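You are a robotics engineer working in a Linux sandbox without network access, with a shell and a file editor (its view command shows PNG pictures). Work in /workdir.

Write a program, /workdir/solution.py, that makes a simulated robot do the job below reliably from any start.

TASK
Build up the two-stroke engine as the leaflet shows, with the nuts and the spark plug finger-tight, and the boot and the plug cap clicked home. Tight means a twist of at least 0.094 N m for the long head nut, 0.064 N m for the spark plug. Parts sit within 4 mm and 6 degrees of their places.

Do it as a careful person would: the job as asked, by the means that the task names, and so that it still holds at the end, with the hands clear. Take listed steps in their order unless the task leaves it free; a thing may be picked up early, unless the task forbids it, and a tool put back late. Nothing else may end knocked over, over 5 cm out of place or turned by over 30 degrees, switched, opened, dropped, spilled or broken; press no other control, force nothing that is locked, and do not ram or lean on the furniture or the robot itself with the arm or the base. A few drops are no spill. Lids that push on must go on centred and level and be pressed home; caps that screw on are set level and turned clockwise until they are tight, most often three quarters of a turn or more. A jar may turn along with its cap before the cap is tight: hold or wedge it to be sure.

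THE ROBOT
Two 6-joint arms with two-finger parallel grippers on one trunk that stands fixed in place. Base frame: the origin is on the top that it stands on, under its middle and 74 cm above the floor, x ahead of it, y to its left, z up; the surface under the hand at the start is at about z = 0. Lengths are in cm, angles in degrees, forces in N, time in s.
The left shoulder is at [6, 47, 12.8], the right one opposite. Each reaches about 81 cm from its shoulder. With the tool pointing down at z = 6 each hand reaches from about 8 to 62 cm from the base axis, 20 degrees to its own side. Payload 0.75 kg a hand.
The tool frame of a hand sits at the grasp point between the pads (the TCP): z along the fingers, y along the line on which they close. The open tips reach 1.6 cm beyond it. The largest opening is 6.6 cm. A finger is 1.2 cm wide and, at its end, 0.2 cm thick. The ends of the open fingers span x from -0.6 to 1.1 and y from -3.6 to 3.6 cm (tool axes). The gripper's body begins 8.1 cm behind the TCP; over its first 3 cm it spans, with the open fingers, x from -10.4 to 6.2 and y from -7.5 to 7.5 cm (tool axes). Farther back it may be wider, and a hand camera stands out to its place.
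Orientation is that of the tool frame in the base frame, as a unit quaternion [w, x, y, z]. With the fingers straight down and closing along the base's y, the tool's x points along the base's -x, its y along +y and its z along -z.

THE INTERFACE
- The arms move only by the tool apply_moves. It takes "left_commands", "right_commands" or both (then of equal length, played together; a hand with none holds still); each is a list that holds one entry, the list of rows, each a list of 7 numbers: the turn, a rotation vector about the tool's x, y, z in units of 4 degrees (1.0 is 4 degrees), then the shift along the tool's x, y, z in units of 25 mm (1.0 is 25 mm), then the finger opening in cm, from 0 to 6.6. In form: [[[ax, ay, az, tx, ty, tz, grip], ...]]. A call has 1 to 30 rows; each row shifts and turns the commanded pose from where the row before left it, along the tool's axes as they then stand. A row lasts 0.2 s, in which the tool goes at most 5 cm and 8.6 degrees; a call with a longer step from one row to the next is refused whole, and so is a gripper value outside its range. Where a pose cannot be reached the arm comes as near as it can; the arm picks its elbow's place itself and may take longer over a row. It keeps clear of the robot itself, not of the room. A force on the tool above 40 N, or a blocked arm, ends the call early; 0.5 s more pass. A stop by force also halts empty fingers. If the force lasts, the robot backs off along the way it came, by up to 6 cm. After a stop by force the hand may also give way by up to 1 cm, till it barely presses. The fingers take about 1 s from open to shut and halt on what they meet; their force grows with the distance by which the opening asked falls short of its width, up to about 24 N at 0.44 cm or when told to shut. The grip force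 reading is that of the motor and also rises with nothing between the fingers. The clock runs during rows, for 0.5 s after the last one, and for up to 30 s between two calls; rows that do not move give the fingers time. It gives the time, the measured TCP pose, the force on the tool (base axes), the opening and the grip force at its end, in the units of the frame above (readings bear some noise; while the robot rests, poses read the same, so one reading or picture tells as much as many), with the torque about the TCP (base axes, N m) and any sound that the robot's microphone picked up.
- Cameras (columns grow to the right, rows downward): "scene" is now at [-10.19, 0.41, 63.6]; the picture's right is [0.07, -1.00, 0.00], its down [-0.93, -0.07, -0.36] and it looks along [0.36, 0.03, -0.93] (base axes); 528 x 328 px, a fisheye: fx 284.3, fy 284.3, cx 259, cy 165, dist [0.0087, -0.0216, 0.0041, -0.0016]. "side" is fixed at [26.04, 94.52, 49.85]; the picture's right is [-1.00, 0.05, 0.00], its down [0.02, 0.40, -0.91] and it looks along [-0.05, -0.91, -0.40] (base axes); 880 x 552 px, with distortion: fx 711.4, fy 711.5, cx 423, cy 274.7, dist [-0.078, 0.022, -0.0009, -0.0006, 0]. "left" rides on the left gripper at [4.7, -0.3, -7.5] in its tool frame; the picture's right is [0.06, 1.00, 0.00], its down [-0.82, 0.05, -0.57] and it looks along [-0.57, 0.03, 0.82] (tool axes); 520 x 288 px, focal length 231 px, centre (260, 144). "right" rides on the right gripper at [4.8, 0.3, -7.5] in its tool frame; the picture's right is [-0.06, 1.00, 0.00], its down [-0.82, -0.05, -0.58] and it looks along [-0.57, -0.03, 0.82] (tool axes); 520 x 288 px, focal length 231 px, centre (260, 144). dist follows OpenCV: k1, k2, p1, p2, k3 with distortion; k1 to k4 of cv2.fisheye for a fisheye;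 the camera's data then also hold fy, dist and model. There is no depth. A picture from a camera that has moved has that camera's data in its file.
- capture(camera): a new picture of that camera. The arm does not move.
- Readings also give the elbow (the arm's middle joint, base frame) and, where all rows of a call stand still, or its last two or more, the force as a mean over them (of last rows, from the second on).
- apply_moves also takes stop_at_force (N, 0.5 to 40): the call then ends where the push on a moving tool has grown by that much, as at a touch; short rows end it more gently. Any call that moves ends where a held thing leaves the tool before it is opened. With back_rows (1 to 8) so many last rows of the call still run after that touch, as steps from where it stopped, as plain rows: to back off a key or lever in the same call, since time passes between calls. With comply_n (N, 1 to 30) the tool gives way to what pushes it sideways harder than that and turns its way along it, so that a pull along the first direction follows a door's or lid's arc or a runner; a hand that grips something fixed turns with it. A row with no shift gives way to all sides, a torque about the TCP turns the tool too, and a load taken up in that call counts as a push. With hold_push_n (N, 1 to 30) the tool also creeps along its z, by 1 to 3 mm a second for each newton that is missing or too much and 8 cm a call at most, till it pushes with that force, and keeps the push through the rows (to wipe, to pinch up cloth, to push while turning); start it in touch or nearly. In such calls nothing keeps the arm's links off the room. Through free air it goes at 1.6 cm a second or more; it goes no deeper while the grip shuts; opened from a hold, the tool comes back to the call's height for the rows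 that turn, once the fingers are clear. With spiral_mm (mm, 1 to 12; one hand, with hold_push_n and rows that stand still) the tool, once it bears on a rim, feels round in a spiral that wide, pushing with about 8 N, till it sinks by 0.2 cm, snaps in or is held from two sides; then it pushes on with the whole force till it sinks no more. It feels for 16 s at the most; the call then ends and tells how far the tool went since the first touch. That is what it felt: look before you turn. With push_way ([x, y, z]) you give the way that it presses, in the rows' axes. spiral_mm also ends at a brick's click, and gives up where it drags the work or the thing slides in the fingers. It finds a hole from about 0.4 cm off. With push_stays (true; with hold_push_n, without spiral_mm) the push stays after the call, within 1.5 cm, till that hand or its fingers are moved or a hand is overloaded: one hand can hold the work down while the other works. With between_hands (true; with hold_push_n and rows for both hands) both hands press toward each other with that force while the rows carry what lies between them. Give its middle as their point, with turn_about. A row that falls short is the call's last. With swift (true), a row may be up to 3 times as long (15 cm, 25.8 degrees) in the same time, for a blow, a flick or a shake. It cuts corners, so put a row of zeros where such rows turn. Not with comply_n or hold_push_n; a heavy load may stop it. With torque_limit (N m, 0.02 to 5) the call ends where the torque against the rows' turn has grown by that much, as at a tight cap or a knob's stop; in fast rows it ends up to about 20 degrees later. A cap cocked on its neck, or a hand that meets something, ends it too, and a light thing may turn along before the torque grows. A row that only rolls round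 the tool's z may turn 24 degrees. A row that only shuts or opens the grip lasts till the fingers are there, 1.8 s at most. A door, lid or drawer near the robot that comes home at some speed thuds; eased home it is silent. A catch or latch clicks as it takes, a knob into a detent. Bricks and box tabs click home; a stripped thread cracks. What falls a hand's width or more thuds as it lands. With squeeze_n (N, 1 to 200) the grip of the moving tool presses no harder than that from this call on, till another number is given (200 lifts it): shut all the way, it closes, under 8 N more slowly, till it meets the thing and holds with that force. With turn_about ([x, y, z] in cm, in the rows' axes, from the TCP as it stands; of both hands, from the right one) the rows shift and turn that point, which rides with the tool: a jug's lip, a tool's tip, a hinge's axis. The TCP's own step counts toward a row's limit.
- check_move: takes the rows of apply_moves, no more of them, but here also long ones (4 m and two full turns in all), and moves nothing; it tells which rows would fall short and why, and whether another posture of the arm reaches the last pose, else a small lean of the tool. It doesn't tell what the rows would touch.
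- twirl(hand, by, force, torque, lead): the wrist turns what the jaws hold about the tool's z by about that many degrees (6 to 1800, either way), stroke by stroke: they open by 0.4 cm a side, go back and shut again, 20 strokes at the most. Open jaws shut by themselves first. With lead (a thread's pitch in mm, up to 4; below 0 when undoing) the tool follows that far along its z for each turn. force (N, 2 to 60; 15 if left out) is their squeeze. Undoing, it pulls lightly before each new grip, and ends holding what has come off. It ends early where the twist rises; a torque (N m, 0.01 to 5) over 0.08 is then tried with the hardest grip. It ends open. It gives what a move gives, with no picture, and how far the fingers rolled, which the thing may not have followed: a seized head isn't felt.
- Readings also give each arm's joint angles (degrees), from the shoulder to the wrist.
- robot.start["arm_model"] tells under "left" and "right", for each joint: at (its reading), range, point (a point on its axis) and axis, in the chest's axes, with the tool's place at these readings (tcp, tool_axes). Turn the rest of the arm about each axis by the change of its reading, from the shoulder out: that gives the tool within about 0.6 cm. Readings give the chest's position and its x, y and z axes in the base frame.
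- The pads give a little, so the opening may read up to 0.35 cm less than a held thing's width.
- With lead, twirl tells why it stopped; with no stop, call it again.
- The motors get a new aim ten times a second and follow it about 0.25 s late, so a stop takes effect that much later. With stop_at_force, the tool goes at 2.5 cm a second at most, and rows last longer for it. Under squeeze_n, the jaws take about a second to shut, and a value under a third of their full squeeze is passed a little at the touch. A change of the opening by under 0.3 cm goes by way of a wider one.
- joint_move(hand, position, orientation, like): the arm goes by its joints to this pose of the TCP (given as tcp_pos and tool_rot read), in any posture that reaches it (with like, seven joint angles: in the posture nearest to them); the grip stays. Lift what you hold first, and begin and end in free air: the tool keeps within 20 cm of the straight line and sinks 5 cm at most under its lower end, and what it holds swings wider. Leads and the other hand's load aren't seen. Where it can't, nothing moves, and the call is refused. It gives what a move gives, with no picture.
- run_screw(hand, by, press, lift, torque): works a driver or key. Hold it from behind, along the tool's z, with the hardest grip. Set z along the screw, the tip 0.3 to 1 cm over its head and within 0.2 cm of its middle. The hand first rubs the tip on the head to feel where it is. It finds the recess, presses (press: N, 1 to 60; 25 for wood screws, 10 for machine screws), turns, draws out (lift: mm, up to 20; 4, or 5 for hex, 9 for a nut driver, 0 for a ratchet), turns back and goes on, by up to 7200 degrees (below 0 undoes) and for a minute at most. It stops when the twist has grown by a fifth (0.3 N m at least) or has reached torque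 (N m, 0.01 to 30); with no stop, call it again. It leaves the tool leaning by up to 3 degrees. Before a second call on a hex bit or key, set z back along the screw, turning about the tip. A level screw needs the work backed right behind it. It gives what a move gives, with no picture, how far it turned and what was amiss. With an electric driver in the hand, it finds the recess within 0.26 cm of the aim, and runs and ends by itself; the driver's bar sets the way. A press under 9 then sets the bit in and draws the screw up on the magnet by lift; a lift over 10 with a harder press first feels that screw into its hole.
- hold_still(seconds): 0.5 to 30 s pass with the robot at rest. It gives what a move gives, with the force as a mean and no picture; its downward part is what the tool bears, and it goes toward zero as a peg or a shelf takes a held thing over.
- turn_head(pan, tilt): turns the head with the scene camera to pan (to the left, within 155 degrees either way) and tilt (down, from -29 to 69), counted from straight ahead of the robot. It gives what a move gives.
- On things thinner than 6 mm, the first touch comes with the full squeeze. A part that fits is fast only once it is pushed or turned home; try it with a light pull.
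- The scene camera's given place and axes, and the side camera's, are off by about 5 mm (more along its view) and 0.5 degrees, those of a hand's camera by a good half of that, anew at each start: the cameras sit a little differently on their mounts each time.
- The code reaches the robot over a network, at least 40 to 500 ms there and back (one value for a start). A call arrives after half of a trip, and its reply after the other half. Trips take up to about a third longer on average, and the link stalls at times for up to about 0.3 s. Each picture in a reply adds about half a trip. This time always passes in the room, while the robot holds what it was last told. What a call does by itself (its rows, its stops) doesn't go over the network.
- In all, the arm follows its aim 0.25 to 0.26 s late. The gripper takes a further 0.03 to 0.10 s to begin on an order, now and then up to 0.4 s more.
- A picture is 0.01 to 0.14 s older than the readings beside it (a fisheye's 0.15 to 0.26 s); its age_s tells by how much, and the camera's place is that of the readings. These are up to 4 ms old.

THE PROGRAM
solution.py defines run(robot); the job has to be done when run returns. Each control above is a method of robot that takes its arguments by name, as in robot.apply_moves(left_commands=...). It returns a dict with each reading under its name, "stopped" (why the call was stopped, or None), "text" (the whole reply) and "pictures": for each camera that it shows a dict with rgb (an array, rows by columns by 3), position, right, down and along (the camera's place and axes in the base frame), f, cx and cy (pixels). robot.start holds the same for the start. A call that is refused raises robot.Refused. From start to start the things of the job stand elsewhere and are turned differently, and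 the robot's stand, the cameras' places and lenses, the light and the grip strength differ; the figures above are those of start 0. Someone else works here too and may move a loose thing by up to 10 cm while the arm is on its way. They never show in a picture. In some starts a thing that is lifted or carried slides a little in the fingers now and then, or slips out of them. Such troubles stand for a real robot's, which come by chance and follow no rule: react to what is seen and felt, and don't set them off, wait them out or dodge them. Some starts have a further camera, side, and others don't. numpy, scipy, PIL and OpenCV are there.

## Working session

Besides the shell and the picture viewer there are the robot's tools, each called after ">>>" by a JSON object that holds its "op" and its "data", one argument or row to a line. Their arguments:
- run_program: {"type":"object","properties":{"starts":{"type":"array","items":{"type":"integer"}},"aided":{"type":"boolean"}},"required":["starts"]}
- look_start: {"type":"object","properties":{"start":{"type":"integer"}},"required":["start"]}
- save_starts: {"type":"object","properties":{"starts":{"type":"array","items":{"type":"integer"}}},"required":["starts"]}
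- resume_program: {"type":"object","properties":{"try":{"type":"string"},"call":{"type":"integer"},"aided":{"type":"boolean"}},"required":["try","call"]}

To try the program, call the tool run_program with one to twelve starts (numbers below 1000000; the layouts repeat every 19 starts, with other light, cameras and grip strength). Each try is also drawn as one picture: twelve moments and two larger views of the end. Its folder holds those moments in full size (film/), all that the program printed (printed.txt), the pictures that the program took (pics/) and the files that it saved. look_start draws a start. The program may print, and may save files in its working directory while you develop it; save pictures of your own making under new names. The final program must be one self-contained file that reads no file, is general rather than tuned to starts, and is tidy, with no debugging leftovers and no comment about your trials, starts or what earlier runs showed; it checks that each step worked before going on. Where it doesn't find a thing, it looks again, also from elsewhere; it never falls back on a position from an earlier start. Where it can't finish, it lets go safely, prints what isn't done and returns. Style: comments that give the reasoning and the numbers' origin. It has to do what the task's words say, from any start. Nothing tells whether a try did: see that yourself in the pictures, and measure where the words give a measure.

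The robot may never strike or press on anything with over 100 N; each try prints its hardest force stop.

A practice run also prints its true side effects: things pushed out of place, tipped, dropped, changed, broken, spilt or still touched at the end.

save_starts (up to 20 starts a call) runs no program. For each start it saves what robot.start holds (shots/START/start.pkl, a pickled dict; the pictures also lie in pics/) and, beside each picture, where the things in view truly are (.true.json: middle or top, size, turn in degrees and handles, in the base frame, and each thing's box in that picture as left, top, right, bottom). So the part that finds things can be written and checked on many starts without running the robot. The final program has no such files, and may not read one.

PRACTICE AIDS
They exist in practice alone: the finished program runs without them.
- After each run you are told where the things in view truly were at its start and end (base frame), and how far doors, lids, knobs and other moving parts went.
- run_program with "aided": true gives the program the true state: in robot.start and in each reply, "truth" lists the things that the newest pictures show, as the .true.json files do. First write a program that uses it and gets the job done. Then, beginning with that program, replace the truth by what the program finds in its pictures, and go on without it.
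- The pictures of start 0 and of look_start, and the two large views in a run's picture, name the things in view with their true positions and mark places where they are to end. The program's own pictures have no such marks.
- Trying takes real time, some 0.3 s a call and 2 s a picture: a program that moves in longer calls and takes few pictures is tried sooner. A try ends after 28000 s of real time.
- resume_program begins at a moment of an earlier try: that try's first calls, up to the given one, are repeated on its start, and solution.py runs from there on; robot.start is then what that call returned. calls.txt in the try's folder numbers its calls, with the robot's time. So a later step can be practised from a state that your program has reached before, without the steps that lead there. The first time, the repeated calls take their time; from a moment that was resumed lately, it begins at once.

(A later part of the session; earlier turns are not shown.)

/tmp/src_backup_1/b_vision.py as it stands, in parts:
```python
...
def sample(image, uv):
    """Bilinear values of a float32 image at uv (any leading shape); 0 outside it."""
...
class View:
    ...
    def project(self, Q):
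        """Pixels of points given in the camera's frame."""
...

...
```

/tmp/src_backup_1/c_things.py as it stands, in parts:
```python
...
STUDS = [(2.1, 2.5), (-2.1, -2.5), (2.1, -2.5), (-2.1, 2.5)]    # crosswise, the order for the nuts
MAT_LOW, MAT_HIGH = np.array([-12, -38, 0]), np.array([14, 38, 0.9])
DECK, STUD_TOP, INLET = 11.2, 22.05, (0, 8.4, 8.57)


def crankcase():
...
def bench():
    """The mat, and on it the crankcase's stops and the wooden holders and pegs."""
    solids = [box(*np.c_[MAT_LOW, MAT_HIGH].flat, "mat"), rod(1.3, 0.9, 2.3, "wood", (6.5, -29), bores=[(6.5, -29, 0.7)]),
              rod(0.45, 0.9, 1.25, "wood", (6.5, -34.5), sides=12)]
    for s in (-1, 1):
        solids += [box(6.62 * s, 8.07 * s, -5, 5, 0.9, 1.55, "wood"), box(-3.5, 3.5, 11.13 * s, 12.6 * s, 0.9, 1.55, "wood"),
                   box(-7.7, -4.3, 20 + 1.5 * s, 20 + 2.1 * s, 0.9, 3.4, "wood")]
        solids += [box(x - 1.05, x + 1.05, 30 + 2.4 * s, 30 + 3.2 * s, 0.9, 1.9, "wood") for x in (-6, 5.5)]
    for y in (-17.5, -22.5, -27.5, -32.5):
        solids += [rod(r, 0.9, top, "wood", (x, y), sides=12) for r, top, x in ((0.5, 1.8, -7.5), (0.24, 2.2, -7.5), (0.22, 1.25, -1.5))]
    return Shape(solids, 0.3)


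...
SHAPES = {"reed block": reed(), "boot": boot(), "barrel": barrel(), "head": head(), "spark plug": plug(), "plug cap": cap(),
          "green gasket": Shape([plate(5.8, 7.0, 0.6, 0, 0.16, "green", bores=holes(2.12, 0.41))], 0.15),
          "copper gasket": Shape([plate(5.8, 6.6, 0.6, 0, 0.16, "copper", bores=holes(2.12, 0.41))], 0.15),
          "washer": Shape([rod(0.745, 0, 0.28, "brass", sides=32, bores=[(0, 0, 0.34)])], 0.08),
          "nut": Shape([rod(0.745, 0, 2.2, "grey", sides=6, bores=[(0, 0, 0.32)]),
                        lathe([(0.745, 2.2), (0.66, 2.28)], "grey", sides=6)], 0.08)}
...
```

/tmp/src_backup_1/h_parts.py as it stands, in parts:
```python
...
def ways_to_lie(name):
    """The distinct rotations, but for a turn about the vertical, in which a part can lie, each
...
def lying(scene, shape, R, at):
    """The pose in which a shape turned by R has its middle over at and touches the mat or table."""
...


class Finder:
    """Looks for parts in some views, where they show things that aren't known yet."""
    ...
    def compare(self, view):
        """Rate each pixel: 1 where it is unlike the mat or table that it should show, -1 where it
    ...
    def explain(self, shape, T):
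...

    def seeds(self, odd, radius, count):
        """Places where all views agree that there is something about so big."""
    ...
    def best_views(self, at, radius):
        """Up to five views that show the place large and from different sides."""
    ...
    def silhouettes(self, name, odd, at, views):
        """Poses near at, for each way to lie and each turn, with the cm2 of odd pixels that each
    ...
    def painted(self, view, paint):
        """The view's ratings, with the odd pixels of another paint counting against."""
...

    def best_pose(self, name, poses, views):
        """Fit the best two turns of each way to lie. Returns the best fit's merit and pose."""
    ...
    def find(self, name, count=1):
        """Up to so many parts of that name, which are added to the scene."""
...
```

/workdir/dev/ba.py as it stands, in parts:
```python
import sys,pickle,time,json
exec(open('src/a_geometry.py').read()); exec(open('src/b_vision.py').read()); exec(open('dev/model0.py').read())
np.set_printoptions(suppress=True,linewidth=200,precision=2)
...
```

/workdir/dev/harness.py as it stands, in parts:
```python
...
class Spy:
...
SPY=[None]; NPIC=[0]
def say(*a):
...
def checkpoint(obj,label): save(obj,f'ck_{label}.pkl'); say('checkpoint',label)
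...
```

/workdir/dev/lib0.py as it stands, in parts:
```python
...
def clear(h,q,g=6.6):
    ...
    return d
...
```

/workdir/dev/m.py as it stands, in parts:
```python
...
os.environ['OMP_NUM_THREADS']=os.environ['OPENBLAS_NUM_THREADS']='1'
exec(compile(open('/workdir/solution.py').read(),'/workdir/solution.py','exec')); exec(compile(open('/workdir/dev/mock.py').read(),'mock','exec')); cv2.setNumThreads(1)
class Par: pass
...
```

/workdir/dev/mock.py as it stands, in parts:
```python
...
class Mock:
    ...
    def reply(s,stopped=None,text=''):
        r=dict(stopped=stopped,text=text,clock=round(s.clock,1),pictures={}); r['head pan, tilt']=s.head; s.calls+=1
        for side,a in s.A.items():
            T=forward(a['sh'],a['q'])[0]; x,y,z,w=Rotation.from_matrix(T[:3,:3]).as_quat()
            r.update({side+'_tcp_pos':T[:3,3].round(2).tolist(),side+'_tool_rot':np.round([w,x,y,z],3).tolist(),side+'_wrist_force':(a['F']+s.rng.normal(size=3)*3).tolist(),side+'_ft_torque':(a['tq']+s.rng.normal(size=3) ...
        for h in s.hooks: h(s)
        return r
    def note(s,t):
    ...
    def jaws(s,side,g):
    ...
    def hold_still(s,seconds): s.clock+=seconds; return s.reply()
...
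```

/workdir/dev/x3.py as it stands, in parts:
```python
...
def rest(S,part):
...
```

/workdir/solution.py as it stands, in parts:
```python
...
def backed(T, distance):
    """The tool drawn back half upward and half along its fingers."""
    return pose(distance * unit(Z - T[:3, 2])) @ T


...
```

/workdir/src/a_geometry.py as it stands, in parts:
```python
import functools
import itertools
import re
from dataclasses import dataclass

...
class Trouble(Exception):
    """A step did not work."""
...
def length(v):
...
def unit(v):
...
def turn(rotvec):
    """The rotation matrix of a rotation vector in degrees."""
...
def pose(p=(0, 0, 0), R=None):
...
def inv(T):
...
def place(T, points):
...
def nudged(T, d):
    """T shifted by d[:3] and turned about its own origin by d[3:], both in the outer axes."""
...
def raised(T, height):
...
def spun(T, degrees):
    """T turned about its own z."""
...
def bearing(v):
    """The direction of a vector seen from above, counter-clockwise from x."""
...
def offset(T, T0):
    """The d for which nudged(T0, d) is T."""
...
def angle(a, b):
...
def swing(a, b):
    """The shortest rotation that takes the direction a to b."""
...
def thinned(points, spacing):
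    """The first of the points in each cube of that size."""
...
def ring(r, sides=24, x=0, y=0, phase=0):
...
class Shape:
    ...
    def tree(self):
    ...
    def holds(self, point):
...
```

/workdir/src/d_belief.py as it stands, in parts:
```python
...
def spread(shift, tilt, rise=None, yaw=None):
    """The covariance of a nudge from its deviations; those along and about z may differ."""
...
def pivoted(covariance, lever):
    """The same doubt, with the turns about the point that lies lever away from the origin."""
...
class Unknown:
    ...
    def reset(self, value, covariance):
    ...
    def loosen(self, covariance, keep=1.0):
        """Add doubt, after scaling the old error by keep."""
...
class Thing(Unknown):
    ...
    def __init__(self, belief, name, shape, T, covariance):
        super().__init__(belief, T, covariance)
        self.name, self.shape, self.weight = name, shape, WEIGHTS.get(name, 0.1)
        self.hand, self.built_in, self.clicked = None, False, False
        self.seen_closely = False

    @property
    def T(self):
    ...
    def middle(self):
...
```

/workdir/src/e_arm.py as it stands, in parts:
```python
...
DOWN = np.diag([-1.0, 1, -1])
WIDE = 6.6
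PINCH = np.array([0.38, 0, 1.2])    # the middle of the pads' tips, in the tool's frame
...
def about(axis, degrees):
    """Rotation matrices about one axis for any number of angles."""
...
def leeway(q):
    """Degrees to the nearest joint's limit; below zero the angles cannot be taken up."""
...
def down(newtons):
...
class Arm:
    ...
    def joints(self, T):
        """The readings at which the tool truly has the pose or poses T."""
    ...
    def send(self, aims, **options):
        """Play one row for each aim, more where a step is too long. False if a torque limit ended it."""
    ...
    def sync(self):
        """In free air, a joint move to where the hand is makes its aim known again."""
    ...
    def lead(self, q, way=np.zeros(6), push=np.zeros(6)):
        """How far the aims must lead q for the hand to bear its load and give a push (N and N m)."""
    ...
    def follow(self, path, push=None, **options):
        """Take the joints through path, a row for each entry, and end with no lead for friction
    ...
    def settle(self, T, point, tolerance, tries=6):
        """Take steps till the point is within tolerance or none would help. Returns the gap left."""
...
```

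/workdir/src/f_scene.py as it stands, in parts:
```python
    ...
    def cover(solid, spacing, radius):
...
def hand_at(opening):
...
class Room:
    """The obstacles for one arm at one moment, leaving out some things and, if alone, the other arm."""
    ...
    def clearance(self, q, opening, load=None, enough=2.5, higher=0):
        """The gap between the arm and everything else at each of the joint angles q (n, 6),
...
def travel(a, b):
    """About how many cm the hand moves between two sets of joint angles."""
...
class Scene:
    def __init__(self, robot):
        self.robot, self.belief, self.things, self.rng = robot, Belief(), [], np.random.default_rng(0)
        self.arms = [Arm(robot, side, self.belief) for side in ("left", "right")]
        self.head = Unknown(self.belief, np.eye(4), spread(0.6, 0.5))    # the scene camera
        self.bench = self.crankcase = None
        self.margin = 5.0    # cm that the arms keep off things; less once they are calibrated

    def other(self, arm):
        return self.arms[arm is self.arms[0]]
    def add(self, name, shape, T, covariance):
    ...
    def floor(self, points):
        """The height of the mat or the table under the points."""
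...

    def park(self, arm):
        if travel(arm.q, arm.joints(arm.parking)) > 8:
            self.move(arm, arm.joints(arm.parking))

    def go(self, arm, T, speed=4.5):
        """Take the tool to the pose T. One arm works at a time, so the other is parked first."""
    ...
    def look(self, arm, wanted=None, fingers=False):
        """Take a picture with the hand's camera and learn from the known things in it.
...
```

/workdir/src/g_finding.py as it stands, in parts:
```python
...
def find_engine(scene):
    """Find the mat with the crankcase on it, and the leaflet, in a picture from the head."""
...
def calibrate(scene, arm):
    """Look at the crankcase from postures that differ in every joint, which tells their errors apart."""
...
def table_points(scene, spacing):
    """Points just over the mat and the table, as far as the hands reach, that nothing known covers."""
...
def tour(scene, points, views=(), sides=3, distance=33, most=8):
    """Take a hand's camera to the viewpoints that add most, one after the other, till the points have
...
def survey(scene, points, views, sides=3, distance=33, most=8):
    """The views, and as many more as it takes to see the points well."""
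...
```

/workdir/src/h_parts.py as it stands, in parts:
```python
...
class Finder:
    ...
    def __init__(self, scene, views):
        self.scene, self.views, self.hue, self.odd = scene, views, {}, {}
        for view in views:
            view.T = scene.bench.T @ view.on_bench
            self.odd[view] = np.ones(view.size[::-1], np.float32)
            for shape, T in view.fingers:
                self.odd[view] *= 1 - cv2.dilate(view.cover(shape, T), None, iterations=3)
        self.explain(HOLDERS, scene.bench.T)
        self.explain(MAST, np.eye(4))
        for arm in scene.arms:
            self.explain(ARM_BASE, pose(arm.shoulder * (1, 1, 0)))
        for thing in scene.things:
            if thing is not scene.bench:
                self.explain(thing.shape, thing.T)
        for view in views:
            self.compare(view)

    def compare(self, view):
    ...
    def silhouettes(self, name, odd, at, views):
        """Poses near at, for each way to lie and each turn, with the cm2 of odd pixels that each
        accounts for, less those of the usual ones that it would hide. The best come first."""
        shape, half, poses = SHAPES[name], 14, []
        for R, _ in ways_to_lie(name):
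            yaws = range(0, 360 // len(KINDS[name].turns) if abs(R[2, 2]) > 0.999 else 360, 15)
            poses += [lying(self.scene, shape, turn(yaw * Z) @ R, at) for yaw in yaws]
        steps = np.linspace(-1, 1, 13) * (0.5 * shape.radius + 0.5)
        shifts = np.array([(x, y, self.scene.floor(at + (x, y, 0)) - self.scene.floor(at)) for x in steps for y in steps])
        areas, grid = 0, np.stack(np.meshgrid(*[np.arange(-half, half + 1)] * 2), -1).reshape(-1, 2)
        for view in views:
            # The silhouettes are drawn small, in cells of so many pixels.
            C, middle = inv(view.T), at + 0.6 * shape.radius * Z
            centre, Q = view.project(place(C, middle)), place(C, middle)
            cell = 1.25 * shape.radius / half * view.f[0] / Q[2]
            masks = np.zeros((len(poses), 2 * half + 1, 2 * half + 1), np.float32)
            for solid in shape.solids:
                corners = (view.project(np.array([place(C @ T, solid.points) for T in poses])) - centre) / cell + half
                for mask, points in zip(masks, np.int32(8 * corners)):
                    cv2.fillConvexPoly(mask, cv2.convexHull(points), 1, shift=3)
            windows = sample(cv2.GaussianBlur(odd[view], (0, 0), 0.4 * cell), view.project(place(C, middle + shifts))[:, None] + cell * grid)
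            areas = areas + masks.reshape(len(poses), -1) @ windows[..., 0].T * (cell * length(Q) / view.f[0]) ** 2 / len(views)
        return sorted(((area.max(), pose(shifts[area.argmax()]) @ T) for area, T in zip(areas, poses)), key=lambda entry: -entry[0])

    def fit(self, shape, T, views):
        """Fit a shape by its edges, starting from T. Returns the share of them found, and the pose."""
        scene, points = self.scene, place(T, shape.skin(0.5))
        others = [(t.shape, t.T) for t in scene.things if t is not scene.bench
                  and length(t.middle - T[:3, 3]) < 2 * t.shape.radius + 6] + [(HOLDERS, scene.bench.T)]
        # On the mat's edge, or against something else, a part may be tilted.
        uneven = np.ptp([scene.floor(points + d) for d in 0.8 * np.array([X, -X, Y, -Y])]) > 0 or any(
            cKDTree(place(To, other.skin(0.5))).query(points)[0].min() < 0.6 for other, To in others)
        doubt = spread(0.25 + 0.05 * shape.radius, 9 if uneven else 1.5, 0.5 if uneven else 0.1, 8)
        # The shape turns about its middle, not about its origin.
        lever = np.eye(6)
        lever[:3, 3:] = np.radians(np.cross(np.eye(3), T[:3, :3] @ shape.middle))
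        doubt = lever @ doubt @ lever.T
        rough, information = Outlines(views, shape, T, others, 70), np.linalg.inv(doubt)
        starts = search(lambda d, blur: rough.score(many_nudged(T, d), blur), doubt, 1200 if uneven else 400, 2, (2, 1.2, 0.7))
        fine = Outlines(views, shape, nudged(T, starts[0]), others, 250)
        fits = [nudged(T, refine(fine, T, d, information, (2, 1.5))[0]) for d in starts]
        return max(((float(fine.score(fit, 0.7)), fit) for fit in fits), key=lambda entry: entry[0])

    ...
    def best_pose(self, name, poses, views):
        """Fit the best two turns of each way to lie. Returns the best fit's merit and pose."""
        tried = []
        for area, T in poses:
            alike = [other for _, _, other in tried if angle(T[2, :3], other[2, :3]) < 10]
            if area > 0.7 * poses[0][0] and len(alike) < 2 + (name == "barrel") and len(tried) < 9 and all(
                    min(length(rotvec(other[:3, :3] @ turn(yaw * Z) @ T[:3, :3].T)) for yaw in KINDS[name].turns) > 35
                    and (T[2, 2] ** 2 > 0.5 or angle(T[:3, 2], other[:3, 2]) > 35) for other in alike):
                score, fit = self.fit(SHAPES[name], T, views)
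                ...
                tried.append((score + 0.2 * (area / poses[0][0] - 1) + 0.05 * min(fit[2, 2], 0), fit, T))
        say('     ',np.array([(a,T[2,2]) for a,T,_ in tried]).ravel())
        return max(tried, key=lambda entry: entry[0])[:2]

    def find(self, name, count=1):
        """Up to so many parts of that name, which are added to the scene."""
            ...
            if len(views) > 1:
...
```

```bash
cd /workdir; python - <<'EOF'
def sub(f,a,b):
    s=open(f).read(); assert s.count(a)==1,(f,a,s.count(a)); open(f,'w').write(s.replace(a,b))
s=open('src/c_things.py').read()
s=s.replace('''DECK, STUD_TOP, INLET = 11.2, 22.05, (0, 8.4, 8.57)
''','''DECK, STUD_TOP, INLET = 11.2, 22.05, (0, 8.4, 8.57)
PEGS = (-17.5, -22.5, -27.5, -32.5)
''').replace("for y in (-17.5, -22.5, -27.5, -32.5):","for y in PEGS:")
s+='''# Where the mat's holders would have the gaskets and the washers. The other parts lie anywhere;
# they are looked for from big to small, since a small shape fits into any big patch.
HELD_READY = [("green gasket", (-6, 30, 1.9)), ("copper gasket", (5.5, 30, 1.9))] + [("washer", (-7.5, y, 1.8)) for y in PEGS]
SCATTERED = ["barrel", "head", "reed block", "plug cap", "boot", "spark plug", "nut", "nut", "nut", "nut"]


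@dataclass
class Kind:
    """How a part is gripped and built in."""
    on: str              # what it goes onto
    seat: tuple          # its origin there, in that thing's frame
    grips: list          # heights on its axis, each with its width and the directions for the jaws to close in
    turns: object        # the turns about its axis under which it looks the same
    entry: float         # how far over its seat it first meets what it goes onto
    let_go: float        # how far over its seat it is let go, or sits before it is pressed or screwed
    play: float          # how far it may be off sideways as it enters
    clicks: bool = False
    pitch: float = 0
    tight: float = 0     # N m, as the task asks


ROUND, HEX, TWO_WAYS = range(0, 360, 15), range(0, 360, 60), (0, 180)
# The gaskets are let go early because the hand's body would meet the studs, the washers
# because the fingertips would meet the fins. The plug's hexagon ends up out of reach between the nuts.
KINDS = {
    "reed block": Kind("crankcase", (0, 8.4, 6.1), [(2.95, 4.34, TWO_WAYS), (2.95, 4.48, (90, 270))], TWO_WAYS, 2.5, 0.2, 0.15),
    "boot": Kind("reed block", (0, 0, 3.85), [(1.9, 3.2, ROUND)], ROUND, 0.95, 0.2, 0.1, clicks=True),
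    "green gasket": Kind("crankcase", (0, 0, DECK), [(0.08, 5.8, TWO_WAYS)], TWO_WAYS, 10.85, 3, 0.11),
    "barrel": Kind("crankcase", (0, 0, 11.37), [(5.3, 5.8, TWO_WAYS)], (0,), 10.65, 0, 0.07),
    "copper gasket": Kind("crankcase", (0, 0, 17.97), [(0.08, 5.8, TWO_WAYS)], TWO_WAYS, 4.05, 1, 0.11),
    "head": Kind("crankcase", (0, 0, 18.14), [(0.85, 5.75, TWO_WAYS)], TWO_WAYS, 3.85, 0, 0.07),
    "washer": Kind("crankcase", (0, 0, 20.95), [(0.14, 1.49, ROUND)], ROUND, 1.05, 0.5, 0.045),
    "nut": Kind("crankcase", (0, 0, 21.25), [(1.1, 1.29, range(30, 360, 60)), (1.1, 1.49, HEX)], HEX, 0.8, 0.6, 0.05,
                pitch=0.1, tight=0.094),
    "spark plug": Kind("head", (0, 0, 1.63), [(3.8, 1.08, ROUND)], HEX, 1.17, 0.45, 0.08, pitch=0.125, tight=0.064),
    "plug cap": Kind("spark plug", (0, 0, 2.88), [(3.0, 1.84, ROUND)], ROUND, 3.8, 0.2, 0.08, clicks=True)}
'''
open('src/c_things.py','w').write(s)

sub('src/d_belief.py','''        self.hand, self.built_in, self.clicked = None, False, False
        self.seen_closely = False
''','''        self.hand, self.built_in, self.clicked = None, False, False
        self.turned = 0           # degrees that it has been screwed in
        self.made_sure = False    # whether it has just been seen from close by
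''')

s=open('src/h_parts.py').read()
s=s.replace('''        self.scene, self.views, self.hue, self.odd = scene, views, {}, {}
''','''        self.scene, self.views, self.hue, self.odd = scene, views, {}, {}
        self.doubts = []    # places that need a closer look, each with the part that was taken to be there
''')
s=s.replace('''        for thing in scene.things:
            if thing is not scene.bench:
                self.explain(thing.shape, thing.T)
        for view in views:
            self.compare(view)
''','''        scattered = [t for t in scene.things if t.name in SCATTERED and not t.built_in]
        for thing in scene.things:
            if thing not in (scene.bench, *scattered):
                self.explain(thing.shape, thing.T)
        for view in views:
            self.compare(view)
        for thing in scattered:
            # Where the bare table shows in place of a part, the part has been moved.
            pixels = np.concatenate([self.odd[v][v.cover(thing.shape, inv(v.T) @ thing.T) > 0] for v in views])
            if pixels.sum() < -0.6 * len(pixels) - 30:
                say('  gone',thing.name,pixels.mean())
                scene.things.remove(thing)
            else:
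                self.explain(thing.shape, thing.T)
''')
s=s.replace('''        # The shape turns about its middle, not about its origin.
        lever = np.eye(6)
        lever[:3, 3:] = np.radians(np.cross(np.eye(3), T[:3, :3] @ shape.middle))
        doubt = lever @ doubt @ lever.T
''','''        doubt = pivoted(doubt, T[:3, :3] @ shape.middle)
''')
s=s.replace('''        for R, _ in ways_to_lie(name):
            yaws =''','''        # Only a look at its end tells which way up a nut stands; that is left till it is gripped.
        for R in (R for R, _ in ways_to_lie(name) if name != "nut" or R[2, 2] > -0.9):
            yaws =''')
s=s.replace("        say('     ',np.array([(a,T[2,2]) for a,T,_ in tried]).ravel())\n","")
a=s.index('    def find(self')
s=s[:a]+'''    def find(self, name, count):
        """Up to so many parts of that name, which are added to the scene."""
        shape, candidates, fits, things = SHAPES[name], [], [], []
        odd = {view: self.painted(view, shape.solids[0].paint) for view in self.views}
        usual = ConvexHull(shape.points).area / 4    # a convex body's mean silhouette
        for at in self.seeds(odd, shape.radius, count + 3):
            views = self.best_views(at, shape.radius)
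            if len(views) > 1:
                candidates.append((self.silhouettes(name, odd, at, views), views))
        for poses, views in sorted(candidates, key=lambda entry: -entry[0][0][0]):
            fill = min(poses[0][0] / usual, 1)
            if fill > 0.15 and sum(merit > 0.3 + 0.3 * fill for merit, *_ in fits) < count:
                score, T = self.best_pose(name, poses, views)
                fits.append((score + 0.3 * fill * (score > 0.1), T, sum(length((v.T - T)[:3, 3]) < 27 for v in views) > 1))
                say('  seed',name,place(T,shape.middle),'tilt',round(angle(T[:3,2],Z)),len(views),'fill %.2f score %.2f'%(fill,score),fits[-1][2])
        for merit, T, close in sorted(fits, key=lambda entry: -entry[0]):
            # Two things cannot be in one place.
            taken = any(t.shape.holds(place(inv(t.T) @ T, shape.middle)) for t in self.scene.things if t is not self.scene.bench)
            if len(things) < count and not taken:
                if merit > 0.3:
                    things.append(self.scene.add(name, shape, T, pivoted(spread(0.2, 3, 0.2, 4), T[:3, :3] @ shape.middle)))
                    self.explain(shape, T)
                # A clear find has a merit of 0.55 to 0.9; what doesn't stand upright is easily misread.
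                if not close and (merit < 0.55 or T[2, 2] < 0.9):
                    self.doubts.append((place(T, shape.middle), things[-1] if merit > 0.3 else None))
        return things


def find_parts(scene, views, name=None):
    """Find those of the scattered parts that aren't known, and one of the given name, looking
    closer wherever there is doubt. Returns the views with the closer ones added."""
    for last in (False, False, False, True):
        finder = Finder(scene, views)
        missing = Counter(SCATTERED) - Counter(t.name for t in scene.things)
        if name and not loose_parts(scene, name):
            missing[name] = max(missing[name], 1)
        for entry in missing.items():
            finder.find(*entry)
        if last or not finder.doubts:
            return views
        for at, _ in sorted(finder.doubts, key=lambda doubt: doubt[0][1]):
            views = survey(scene, at + np.c_[ring(1.5, 6), np.zeros(6)], views, 2, 18, 2)
        scene.things = [t for t in scene.things if t not in [thing for _, thing in finder.doubts]]


def loose_parts(scene, name):
    return [t for t in scene.things if t.name == name and not t.built_in]


def take_stock(scene):
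    """Find the engine, calibrate both arms on it and find the parts."""
    for arm in scene.arms:
        arm.sync()
        arm.line(arm.parking, 4)
    views = [find_engine(scene)]
    # These are only expected; like all parts they are looked at before they are gripped.
    for name, at in HELD_READY:
        scene.add(name, SHAPES[name], scene.bench.T @ pose(at), spread(0.3, 0.5, 0.05, 2))
    for arm in scene.arms:
        views += calibrate(scene, arm)
    scene.margin = 1.5
    points, free = table_points(scene, 3.0)
    find_parts(scene, survey(scene, points[free], views))


def seek(scene, name, near=None):
    """Look afresh for a part: round the place near first, then all over the table, at last from lower down."""
    (points, free), views = table_points(scene, 2.5), []
    for radius, distance, most in ((14, 30, 4), (np.inf, 33, 9), (np.inf, 23, 16))[near is None:]:
        around = free if near is None else free & (length((points - near)[:, :2]) < radius)
        views = survey(scene, points[around], views, 3, distance, most) if around.any() else views
        views = find_parts(scene, views, name) if views else views
        if loose_parts(scene, name):
            return
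    raise Trouble("it is nowhere to be seen")


def make_out(scene, arm, part, slack, enough):
    """Look at a part from where the arm is and, if that doesn't bear it out, from two more sides.
    Returns the view that does, or None."""
    rim = place(part.T, np.c_[ring(part.shape.high[0], 6), np.full(6, part.shape.high[2] + 0.2)])
    for arm in itertools.chain([arm] * bool(arm), tour(scene, rim, sides=2, distance=20, most=2)):
        view = scene.look(arm, {part: pivoted(slack, part.T[:3, :3] @ part.shape.middle)})
        say('  make_out',part.name,round(view.scores[part],2),part.middle,tru(part))
        if view.scores[part] > enough:
            return view
    return None


def right_way_round(view, nut):
    """A nut is open at one end only. If the view shows an end, see whether it has a dark hole
    in its middle, and turn the nut's pose round if that is not as believed."""
    line = unit(place(inv(nut.T), view.T[:3, 3]) - nut.shape.middle)
    if abs(line[2]) > 0.7:
        end = nut.shape.high[2] * (line[2] > 0)
        inner, outer = (np.median(sample(view.tone, view.project(place(inv(view.T) @ nut.T, np.c_[ring(r), np.full(24, end)]))))
                        for r in (0.15, 0.48))
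        say('  nut end',line[2].round(2),inner,outer)
        if (inner < 0.85 * outer) == (line[2] > 0):
            nut.value = nut.T @ pose(2 * nut.shape.middle, turn(180 * X))
'''
open('src/h_parts.py','w').write(s)
sub('src/a_geometry.py','from dataclasses','from collections import Counter\nfrom dataclasses')
EOF
cat > src/i_hands.py <<'EOF'


# ======================================================================================
# Choosing a grip. It must do both where the part lies and at its seat; if none does, the
# part is first set down in another way or place, and gripped anew.
# ======================================================================================

def grip_poses(height, closings, leans):
    """The tool in a part's frame, for each direction for the jaws to close in and each lean about it."""
    T = np.tile(pose(height * Z), (len(closings), len(leans), 1, 1))
    T[..., :3, :3] = about(Z, np.array(closings)[:, None] - 90) @ about(Y, np.array(leans)) @ DOWN
    return T.reshape(-1, 4, 4) @ pose(-PINCH)


def grips_on(part):
    """All grips on a part, and its width in each. On a round part one of them closes level."""
    level = bearing(np.cross(part.T[2, :3], Z))
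    sets = [(grip_poses(height, np.array(closings) + level * (closings is ROUND), range(-180, 180, 5)), width)
            for height, width, closings in KINDS[part.name].grips]
    return np.vstack([grips for grips, _ in sets]), np.concatenate([np.full(len(grips), width) for grips, width in sets])


def backed(T, distance):
    """The tool drawn back half upward and half along its fingers."""
    T = np.array(T)
    T[..., :3, 3] += distance * unit(Z - T[..., :3, 2])
    return T


def screwed(T, axis, degrees):
    """T turned clockwise about the vertical through the point axis."""
    return pose(axis, turn(-degrees * Z)) @ pose(-axis) @ T


def tips_lift(scene, T):
    """How far the tool must be raised for the closed fingertips to stay 2 mm over the mat or table."""
    tips = np.array([(x, y, 1.6) for x in (-0.11, 0.87) for y in (-0.5, 0.5)]) @ np.swapaxes(T[..., :3, :3], -1, -2)
    tips = tips + T[..., None, :3, 3]
    return np.maximum(scene.floor(tips) + 0.2 - tips[..., 2], 0).max(-1)


class Site:
    """Poses that a part may have at its seat or else on the table, and what it costs each arm to hold it
    in each of them by each grip. At first only reach counts; check() adds what the hand would come near."""

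    def __init__(self, scene, rooms, part, poses, grips, widths, seated=False):
        self.rooms, self.part, self.poses, self.seated, kind = rooms, part, poses, seated, KINDS[part.name]
        upward = np.einsum("ni,gij->ngj", poses[:, 2, :3], grips[:, :3, :3])
        usable = (upward[..., 2] < (0.2 if seated else -0.4)) & (np.abs(upward[..., 1]) < 0.4)
        n, g = np.nonzero(usable)
        # With a round part many pairs of pose and grip come to the same; they share one entry.
        marks = ((poses[n] @ grips[g]).reshape(-1, 16) @ scene.rng.normal(size=16)).round(10)
        _, first, entries = np.unique(marks, return_index=True, return_inverse=True)
        self.entry = np.full(usable.shape, -1)
        self.entry[n, g], n, g = entries, n[first], g[first]
        tools, upward, self.widths = poses[n] @ grips[g], upward[n, g], widths[g]
        if seated:
            # The camera looks along the part's axis at a lean of 29 degrees, which shows best where it
            # is sideways. A slim part should be seen a little from the side, too, to show its tilt.
            lean, slim = np.degrees(np.arctan2(upward[:, 0], -upward[:, 2])), part.shape.high[2] > 2.5 * part.shape.high[0]
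            cost = np.abs(np.abs(lean - 29) - (15 if slim else 4)) / 12 + np.maximum(np.abs(lean) - 60, 0) / 5
            low = raised(tools, kind.let_go)
            self.way = [low, backed(low, 3), raised(tools, kind.entry + 1.5), raised(tools, (kind.entry + kind.let_go) / 2)]
            self.way += [screwed(low, poses[0, :3, 3], FIRST_TURN + 5)] * bool(kind.pitch)
        else:
            lift = tips_lift(scene, tools)
            tools[:, 2, 3] += lift
            cost = np.where(lift < 0.56, 5 * lift + 8 * (lift > 0.3) + 6 * np.abs(upward[:, 1]), np.inf)
            self.way = [tools, backed(tools, 1), backed(tools, 3), backed(tools, 6), raised(tools, 5)]
        # After a mishap chance has a say, so that the next try is a different one.
        self.cost = np.full((2, len(tools) + 1), np.inf)
        for costs, arm in zip(self.cost, scene.arms):
            q = arm.joints(self.way)
            spare = leeway(q).min(0) * (np.ptp(q, axis=0).max(-1) < 90)
            costs[:-1] = np.where(spare > 0.5, cost + 8 / np.clip(spare, 0.5, 20) + scene.mishaps * scene.rng.random(len(tools)), np.inf)
        self.openings = {}

    def costs(self):
        """By arm, pose and grip."""
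        return self.cost[:, self.entry]

    def check(self, a, n, g):
        """Add the cost of the narrowest gap for one arm, pose and grip. Returns the whole cost."""
        k, room = self.entry[n, g], self.rooms[a]
        if (a, k) not in self.openings:
            tools = np.array([way[k] for way in self.way])
            q = room.arm.joints(tools)

            def gap(opening):
                hand = hand_at(opening)
                own = [self.part.shape.tree.query(place(inv(self.poses[n]) @ T, hand[:, :3]), distance_upper_bound=1.2)[0] - hand[:, 3]
                       for T in ([raised(tools[0], -KINDS[self.part.name].let_go)] if self.seated else tools[:3])]
                # The part itself and its seat are known more exactly than the rest.
                return round(min(np.min(own) + 0.3, room.clearance(q, opening, enough=0.6).min() + 0.2 * self.seated, 0.6), 1)
            openings = np.unique(np.minimum(self.widths[k] + np.array((0.8, 1.3) if self.seated else (1.0, 2.4)), WIDE))
            widest, self.openings[a, k] = max((gap(opening), opening) for opening in openings)
            self.cost[a, k] += 8 * (0.6 - widest) if widest > 0.05 else np.inf
        return self.cost[a, k]

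    def opening(self, a, n, g):
        return self.openings[a, self.entry[n, g]]


def resting_places(scene, room, part):
    """Poses in which the part lies firmly on level, free spots, and a cost for how easily each tips."""
    (p, free), reach = table_points(scene, 3.0), part.shape.radius
    free &= np.ptp([scene.floor(p + d) for d in (reach + 1.5) * np.array([X, -X, Y, -Y])], axis=0) == 0
    gaps = room.tree.query(p + Z)[0] * free * (np.abs(p[:, :2] - (28, 0)) < (16, 44)).all(1)
    order = np.argsort(3 * scene.rng.random(len(p)) - np.minimum(gaps, reach + 9))
    spots = thinned(p[order[gaps[order] > reach + 2.5]] * (1, 1, 0), 20)[:7]
    options = [(lying(scene, part.shape, turn(yaw * Z) @ R, at), 20 / tip)
               for R, tip in ways_to_lie(part.name) if tip > 7 for yaw in range(0, 360, 30) for at in spots]
    return [np.array(column) for column in zip(*options)]


@dataclass
class Move:
    arm: Arm
    grip: np.ndarray    # the tool in the part's frame
    width: float
    goal: np.ndarray    # the part's pose at the end
    final: bool         # whether that is its seat
    take: float         # the jaws' openings before and after
    leave: float


def plan_move(scene, part, seat, regrip=False):
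    """The best next move for a part that lies somewhere or is held. With regrip it is to be set down."""
    kind, rooms = KINDS[part.name], [Room(scene, arm, [part], True) for arm in scene.arms]
    site = functools.partial(Site, scene, rooms, part)
    ends = np.array([spun(seat, yaw) for yaw in (ROUND if kind.pitch else kind.turns)])
    grips, widths = (inv(part.value)[None], np.array([part.hand.width])) if part.hand else grips_on(part)
    here = None if part.hand else site(part.T[None], grips, widths)
    holding = np.where([arm is part.hand for arm in scene.arms], 0, np.inf)[:, None, None]

    def cheapest(there, after):
        """The cost and move from here to there. after() gives what each pose costs from there on, and
        a function that checks this for one pose. Only what looks cheapest so far gets checked."""
        best, patience = (np.inf, None), 600
        while patience > 0:
            onward, check_onward = after()
            total = (here.costs() if here else holding) + there.costs() + onward[:, None]
            a, n, g = np.unravel_index(total.argmin(), total.shape)
            if total[a, n, g] >= best[0] - 0.4:
                break
            cost = here.check(a, 0, g) if here else 0
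            cost += there.check(a, n, g) if cost < np.inf else 0
            cost += check_onward(n) if cost < np.inf else 0
            if cost < best[0]:
                best = cost, Move(scene.arms[a], grips[g], widths[g], there.poses[n], there.seated,
                                  here and here.opening(a, 0, g), there.opening(a, n, g))
            patience -= 10 if best[1] else 1
        return best
    end = site(ends, grips, widths, True)
    options = [] if regrip else [cheapest(end, lambda: (np.zeros(len(ends)), lambda n: 0))]
    if regrip or options[0][0] > 12:
        poses, unsteady = resting_places(scene, rooms[0], part)
        stage = again = site(poses, grips, widths)
        if part.hand:
            again, end = site(poses, *grips_on(part)), site(ends, *grips_on(part), True)
        # Where even the next grip would not reach the seat, it is best to get the part more upright.
        detour = 30 + np.degrees(np.arccos(poses[:, 2, 2].clip(-1, 1))) / 6

        def after():
            finish = end.costs()
            second = again.costs() + finish.min(1, keepdims=True)

            def check(n):
                a, g = np.unravel_index(second[:, n].argmin(), second[:, n].shape)
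                cost = again.check(a, n, g) + end.check(a, finish[a, :, g].argmin(), g) if second[a, n, g] < np.inf else np.inf
                return min(cost, detour[n]) + unsteady[n] + 6
            return np.minimum(second.min((0, 2)), detour) + unsteady + 6, check
        options.append(cheapest(stage, after))
    move = min(options, key=lambda option: option[0])[1]
    if move is None:
        raise Trouble("no grip can be found")
    say('plan',part.name,move.arm.side,[round(o[0],1) for o in options],'lean %.0f'%np.degrees(np.arctan2(move.grip[2,0],-move.grip[2,2])),'final',move.final,move.take,move.leave,'' if move.final else (move.goal[:3,3],round(angle(move.goal[:3,2],Z))))
    return move


# ======================================================================================
# Picking a part up and setting it down.
# ======================================================================================

def approach(scene, part, move):
    """Bring the open hand close over the part, looking twice. False if the part turns out to lie
    differently, so that the grip must be chosen anew."""
    arm, planned = move.arm, part.T @ move.grip
    arm.grip = move.take
    scene.go(arm, backed(planned, 6))
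    for last in (False, True):
        q = arm.q
        # From so close a part shows 45 % or more of its outline, and an empty place under 30 %.
        view = make_out(scene, arm, part, spread(0.6, 3, 0.2, 10), 0.15 if part.made_sure else 0.35)
        if view is None:
            scene.things.remove(part)
            raise Trouble("it is not where it was")
        if part.name == "nut" and last:
            right_way_round(view, part)
        change = offset(part.T @ move.grip, planned)
        if travel(q, arm.q) > 1 or length(change[:3]) > 0.6 or length(change[3:]) > 7:
            part.made_sure = True
            return False
        if not last:
            arm.line(backed(part.T @ move.grip, 2), 1.2)
    return True


def pick(scene, part, move, height):
    """Close the hand that stands over the part on it, and lift it by height."""
    arm, T = move.arm, part.T @ move.grip
    T, part.made_sure = raised(T, tips_lift(scene, T)), False
    arm.line(raised(T, 0.3), 0.7)
    arm.settle(T, PINCH, (0.08, 0.08, 0.06 if part.shape.high[2] < 1 else 0.12, 1, 1, 1))
    if place(part.T, part.shape.points)[:, 2].max() < scene.floor(part.middle) + 0.6:
        # A flat part on the table can only be had with the fingertips on the table.
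        arm.line(raised(T, -0.4), 0.3, push=down(1))
    arm.grip = 0
    arm.send([arm.aim] * 3)
    say('  width',arm.width,arm.reply[arm.side+'_grasp_force'],'of',move.width,arm.gap(T,PINCH))
    # The pads give by up to 0.35 cm.
    if not -0.4 < arm.width - move.width < 0.25:
        raise Trouble(f"the jaws closed to {arm.width} cm")
    # The jaws have centred the part and turned it square to the pads.
    held = inv(arm.tool()) @ part.T
    pinch = held @ move.grip @ pose(PINCH)
    held = pose(pinch[:3, 3] * (1, 0, 1), swing(pinch[:3, 1], Y)) @ pose(-pinch[:3, 3]) @ held
    part.reset(held, pivoted(np.diag([0.08, 0.03, 0.08, 0.8, 1.5, 0.8]) ** 2, PINCH - held[:3, 3]))
    part.hand, part.clicked, arm.load = arm, False, part
    arm.line(raised(arm.tool(), height), 0.8)
    watch(scene, part)


def watch(scene, part):
    """Look at the held part, which tells whether it has slid in the fingers. Returns its score."""
    if part.hand.width < 0.4:
        raise Trouble("it has slipped out")
    score = scene.look(part.hand).scores[part]
    say('  in hand',round(score,2),part.middle,round(angle(part.T[:3,2],Z),1),tru(part),'w',part.hand.width)
    return score


def let_go(scene, part, T, doubt, opening):
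    """Ease off, open the jaws and draw back. The part is expected to end at T."""
    arm = part.hand
    arm.follow([arm.q], push=down(0))
    arm.load, arm.grip, part.hand = None, opening, None
    part.reset(T, pivoted(doubt, T[:3, :3] @ part.shape.middle))
    arm.follow([arm.q], push=down(0))
    arm.line(backed(arm.tool(), 3), 0.8)


def set_down(scene, part, move):
    """Put the held part on the table, pressing just enough to be sure that it is there."""
    arm = part.hand

    def tool(height):
        T = move.goal @ inv(part.value)
        return raised(T, tips_lift(scene, T) + height)
    scene.go(arm, tool(4), 3)
    watch(scene, part)
    arm.line(tool(0.6), 0.7)
    arm.settle(tool(0.5), PINCH, (0.4, 0.4, 0.2, 1, 1, 3), 3)
    arm.line(tool(-0.25), 0.25, push=down(1))
    let_go(scene, part, pose((part.T - move.goal)[:3, 3] * (1, 1, 0)) @ move.goal, spread(0.2, 2, 0.1, 3), move.leave)
    v=scene.look(arm, {part: pivoted(spread(0.5, 3, 0.2, 8), part.T[:3, :3] @ part.shape.middle)})
    say('  set down',round(v.scores[part],2),part.middle,round(angle(part.T[:3,2],Z),1),tru(part,4))


def over_seat(part, seat):
    return length((part.T - seat)[:2, 3]) < 2.5 and (part.T - seat)[2, 3] > -1.5


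def fetch(scene, part, seat, regrip):
    """Get the part into a hand by a grip that will do at its seat. Returns that last move."""
    for _ in range(12):
        regrip = regrip and part.hand is not None
        move = plan_move(scene, part, seat, regrip)
        if part.hand and move.final:
            return move
        if part.hand:
            set_down(scene, part, move)
        elif approach(scene, part, move):
            # A part that sits badly at its seat has to come off the studs again.
            pick(scene, part, move, max((seat - part.T)[2, 3] + KINDS[part.name].entry + 1.5, 1) if over_seat(part, seat) else 5)
    raise Trouble("it cannot be got into a useful grip")
EOF
cat > src/j_mating.py <<'EOF'


# ======================================================================================
# Building a part in. The holes leave under a millimetre of play, about as much as the hand
# misses by, so a part is offered gently, and offered again if it does not go in.
# ======================================================================================

FIRST_TURN = 40    # degrees that a thread is started by before the hand lets go


class Mating:
    """Brings a held part onto its seat. seat() gives that pose, which gets better with each look."""

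    def __init__(self, scene, part, seat, move):
        self.scene, self.part, self.arm, self.kind = scene, part, part.hand, KINDS[part.name]
        self.seat, self.turn, self.opening = seat, inv(seat()) @ move.goal, move.leave
        self.aside = np.zeros(6)
        self.tolerance = np.array([self.kind.play / 2] * 2 + [0.12, 0.8, 0.8, 0.5 if len(self.kind.turns) < 3 else 4])

    def tool(self, height):
        return nudged(raised(self.seat() @ self.turn, height), self.aside) @ inv(self.part.value)

    def height(self):
        return (self.part.T - self.seat())[2, 3]

    def aim(self, height, failures):
        """Hold the part just over height. After two failures the aim spirals out from the middle."""
        radius = 0.035 * max(failures - 1, 0)
        self.aside = radius * np.r_[turn(137.5 * failures * Z)[:, 0], 0, 0, 4 * (-1) ** failures]
        e=self.arm.settle(self.tool(height + 0.3), self.part.value[:3, 3], self.tolerance)
        say('  aim',failures,-e)

    def dip(self, height, push):
        """A short way down, by as few joints as will do."""
        self.arm.step(self.tool(height), self.part.value[:3, 3], self.tolerance * (1, 1, 2, 1.5, 1.5, 1.5), push=down(push))

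    def lift_off(self, height, failures):
        self.arm.line(self.tool(height + 0.4), 0.5, push=down(0))
        if failures % 2 == 0 or self.kind.pitch:
            self.part.loosen(spread(0.03, 1))
            watch(self.scene, self.part)

    def lower(self):
        """Down to where the part is let go; wherever it is held up on the way, it is offered anew."""
        kind, level, held_up, failures = self.kind, self.kind.entry, True, 0
        while failures < 14:
            if held_up:
                self.aim(level, failures)
            # The arm presses with about 8 N for each cm that it falls short, so it goes in short stages.
            bottom = max(level - (0.5 if held_up else 1.7), kind.let_go)
            for push in (0, min(2 + failures / 2, 8)):
                if held_up:
                    self.dip(bottom, push)
                else:
                    self.arm.line(self.tool(bottom), 0.5, push=down(push))
                say('  lower',round(bottom,2),push,offset(self.part.T,self.seat()@self.turn))
                if self.height() < bottom + 0.2:
                    break
            level, held_up = min(self.height(), kind.entry), self.height() >= bottom + 0.2
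            # If it keeps stopping just short, that is the seat and the height is misjudged.
            if self.part.clicked or level < kind.let_go + min(0.2 + 0.1 * failures, 0.5, (kind.entry - kind.let_go) / 2.5):
                return
            if held_up:
                failures += 1
                self.lift_off(level, failures)
            else:
                self.aside = np.zeros(6)
        raise Trouble("it does not go on")

    def click(self):
        """Press ever harder till the click is heard; that takes 3 to 10 N."""
        for push in (4, 7, 10, 14, 18):
            if not self.part.clicked:
                self.arm.line(self.tool(min(self.height(), 0.1) - 0.3), 0.5, push=down(push))
                say('  press',push,offset(self.part.T,self.seat()@self.turn),self.part.clicked)
        if not self.part.clicked:
            raise Trouble("it does not click home")

    def start_thread(self):
        """Set the part on, turn it a little, and try with a light pull whether the thread has caught."""
        arm, kind = self.arm, self.kind
        for failures in range(8):
            self.aim(kind.entry, failures)
            self.dip(kind.let_go - 0.3, 3)
            say('  set on',offset(self.part.T,self.seat()@self.turn))
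            if self.height() < kind.let_go + 0.5:
                turns = np.linspace(0, FIRST_TURN, 9)[1:]
                arm.follow(arm.joints([screwed(arm.tool(), self.part.T[:3, 3], a) for a in turns]), push=down(4))
                before = self.height()
                arm.line(raised(arm.tool(), 0.5), 0.25, push=down(0))
                say('  pulled',round(before,2),round(self.height()-before,2))
                if self.height() < before + 0.22:
                    self.part.turned = FIRST_TURN
                    return
            self.lift_off(kind.entry, failures)
        raise Trouble("its thread does not catch")

    def run(self):
        scene, part, kind = self.scene, self.part, self.kind
        scene.go(self.arm, self.tool(kind.entry + 1.5), 3)
        score = watch(scene, part)
        self.arm.line(self.tool(kind.entry + 0.5), 0.5)
        part.loosen(spread(0.02, 0.3))
        if max(score, watch(scene, part)) < 0.25:
            raise Trouble("how it lies in the fingers cannot be made out")
        if kind.pitch:
            self.start_thread()
            T = raised(spun(self.seat(), bearing((inv(self.seat()) @ part.T)[:, 0])), kind.let_go)
        else:
            self.lower()
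            T = self.seat() @ self.turn
        if kind.clicks:
            self.click()
        part.built_in = True
        let_go(scene, part, T, spread(0.06, 0.5, 0.05, 1), self.opening)


def check_seated(scene, arm, part, seat):
    """See that a part sits at its seat, within three quarters of the task's 4 mm and 6 degrees."""
    kind = KINDS[part.name]
    view = make_out(scene, arm, part, spread(0.15, 3, 0.4, 15 if kind.pitch else 2), 0.3)
    gap, tilt = (part.T - seat())[:3, 3], angle(part.T[:3, 2], seat()[:3, 2])
    say('  seated',gap,round(tilt,1),tru(part))
    if "gasket" in part.name and (arm or view):
        return    # it was let go on the studs; if it hangs on them, the next part takes it down
    if view is None and not (part.clicked or part.turned):
        scene.things.remove(part)
        raise Trouble("it is not at its seat")
    sits = length(gap[:2]) < 0.3 and abs(gap[2] - kind.let_go * bool(kind.pitch)) < 0.3 and tilt < 4.5
    if not (part.clicked or part.turned or sits and not kind.clicks):
        part.built_in = False
        raise Trouble("it does not sit right")


def plan_strokes(scene, part):
    """The arm and lean that can turn a part furthest at a stroke, and the directions of the jaws
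    at that stroke's start and end."""
    (height, width, _), closings, best = KINDS[part.name].grips[0], np.arange(0, -360, -5), (0, None)

    def longest(fine, smooth):
        runs = [(next(n for n in range(73) if n == 72 or not fine[(i + n) % 72] or n and not smooth[(i + n) % 72]), i) for i in range(72)]
        return max(runs)

    def merit(count, lean):
        return (5 * count - 5) // 60 * 60 + 200 - 2.5 * abs(lean) + count / 10 + 20 * scene.mishaps * luck if count > 18 else 0
    rooms = [Room(scene, arm, [part], True) for arm in scene.arms]
    for lean, room in itertools.product((0, -8, 8, -15, 15, -22, 22, -30, 30, -40, 40), rooms):
        tools, luck = pose(part.T[:3, 3]) @ grip_poses(height, closings, [lean]), scene.rng.random()
        q = room.arm.joints(tools)
        fine = (leeway(q) > 1) & (leeway(room.arm.joints(backed(tools, 2.5))) > -1)
        smooth = np.abs(q - np.roll(q, 1, 0)).max(1) < 25
        if merit(longest(fine, smooth)[0], lean) > best[0]:
            fine &= room.clearance(q, width + 1.4, enough=0.5) > 0.05
            count, i = longest(fine, smooth)
            if merit(count, lean) > best[0]:
                best = merit(count, lean), (room.arm, lean, closings[i], closings[i] - 5 * count + 5)
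    if best[1] is None:
        raise Trouble("no arm can turn it")
    return best[1]


def screw_home(scene, part, seat):
    """Turn a nut or the plug clockwise, stroke by stroke, till it is tight. Most of the way goes quickly,
    in a grip so light that it would slip before it did harm; the end goes slowly, in the full grip."""
    kind = KINDS[part.name]
    (height, width, closings), needed = kind.grips[0], 360 * kind.let_go / kind.pitch
    arm, lean, first, last = plan_strokes(scene, part)
    same, pace = 5 if closings is ROUND else 60, 21 - 0.4 * abs(lean)    # degrees: between like grips; a row
    say('screw',part.name,arm.side,lean,first,last)

    def tools(closings):
        over = kind.let_go * max(1 - part.turned / needed, 0)
        return pose(seat()[:3, 3] + over * Z) @ grip_poses(height, closings, [lean])

    def stroke(start, end, step, grip, push, **options):
        """The first row only works the jaws."""
        path = arm.joints(tools(np.linspace(start, end, 2 + int(abs(end - start) / step))[1:]))
        ways, arm.grip = np.sign(np.diff(path, axis=0, prepend=[arm.q])), grip
        return arm.send([arm.aim] + [q + arm.lead(q, way, down(push)) for q, way in zip(path, ways)], swift=True, **options)
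    at = first - (first - bearing(part.T[:, 0]) - 30) % same
    arm.grip = width + 1.4
    scene.go(arm, backed(tools([at])[0], 2.5))
    scene.look(arm, {part: None})
    arm.line(raised(tools([at])[0], 0.2), 0.7)
    arm.settle(tools([at])[0], PINCH, np.array([0.08, 0.08, 0.15, 1, 1, 3]), 2)
    stops, free, most = 0, True, max(needed, part.turned) + 720
    while stops < 2:
        if part.turned > most:
            raise Trouble("it does not get tight")
        if at - last < 30:
            at, back = at + (first - at) // same * same, at
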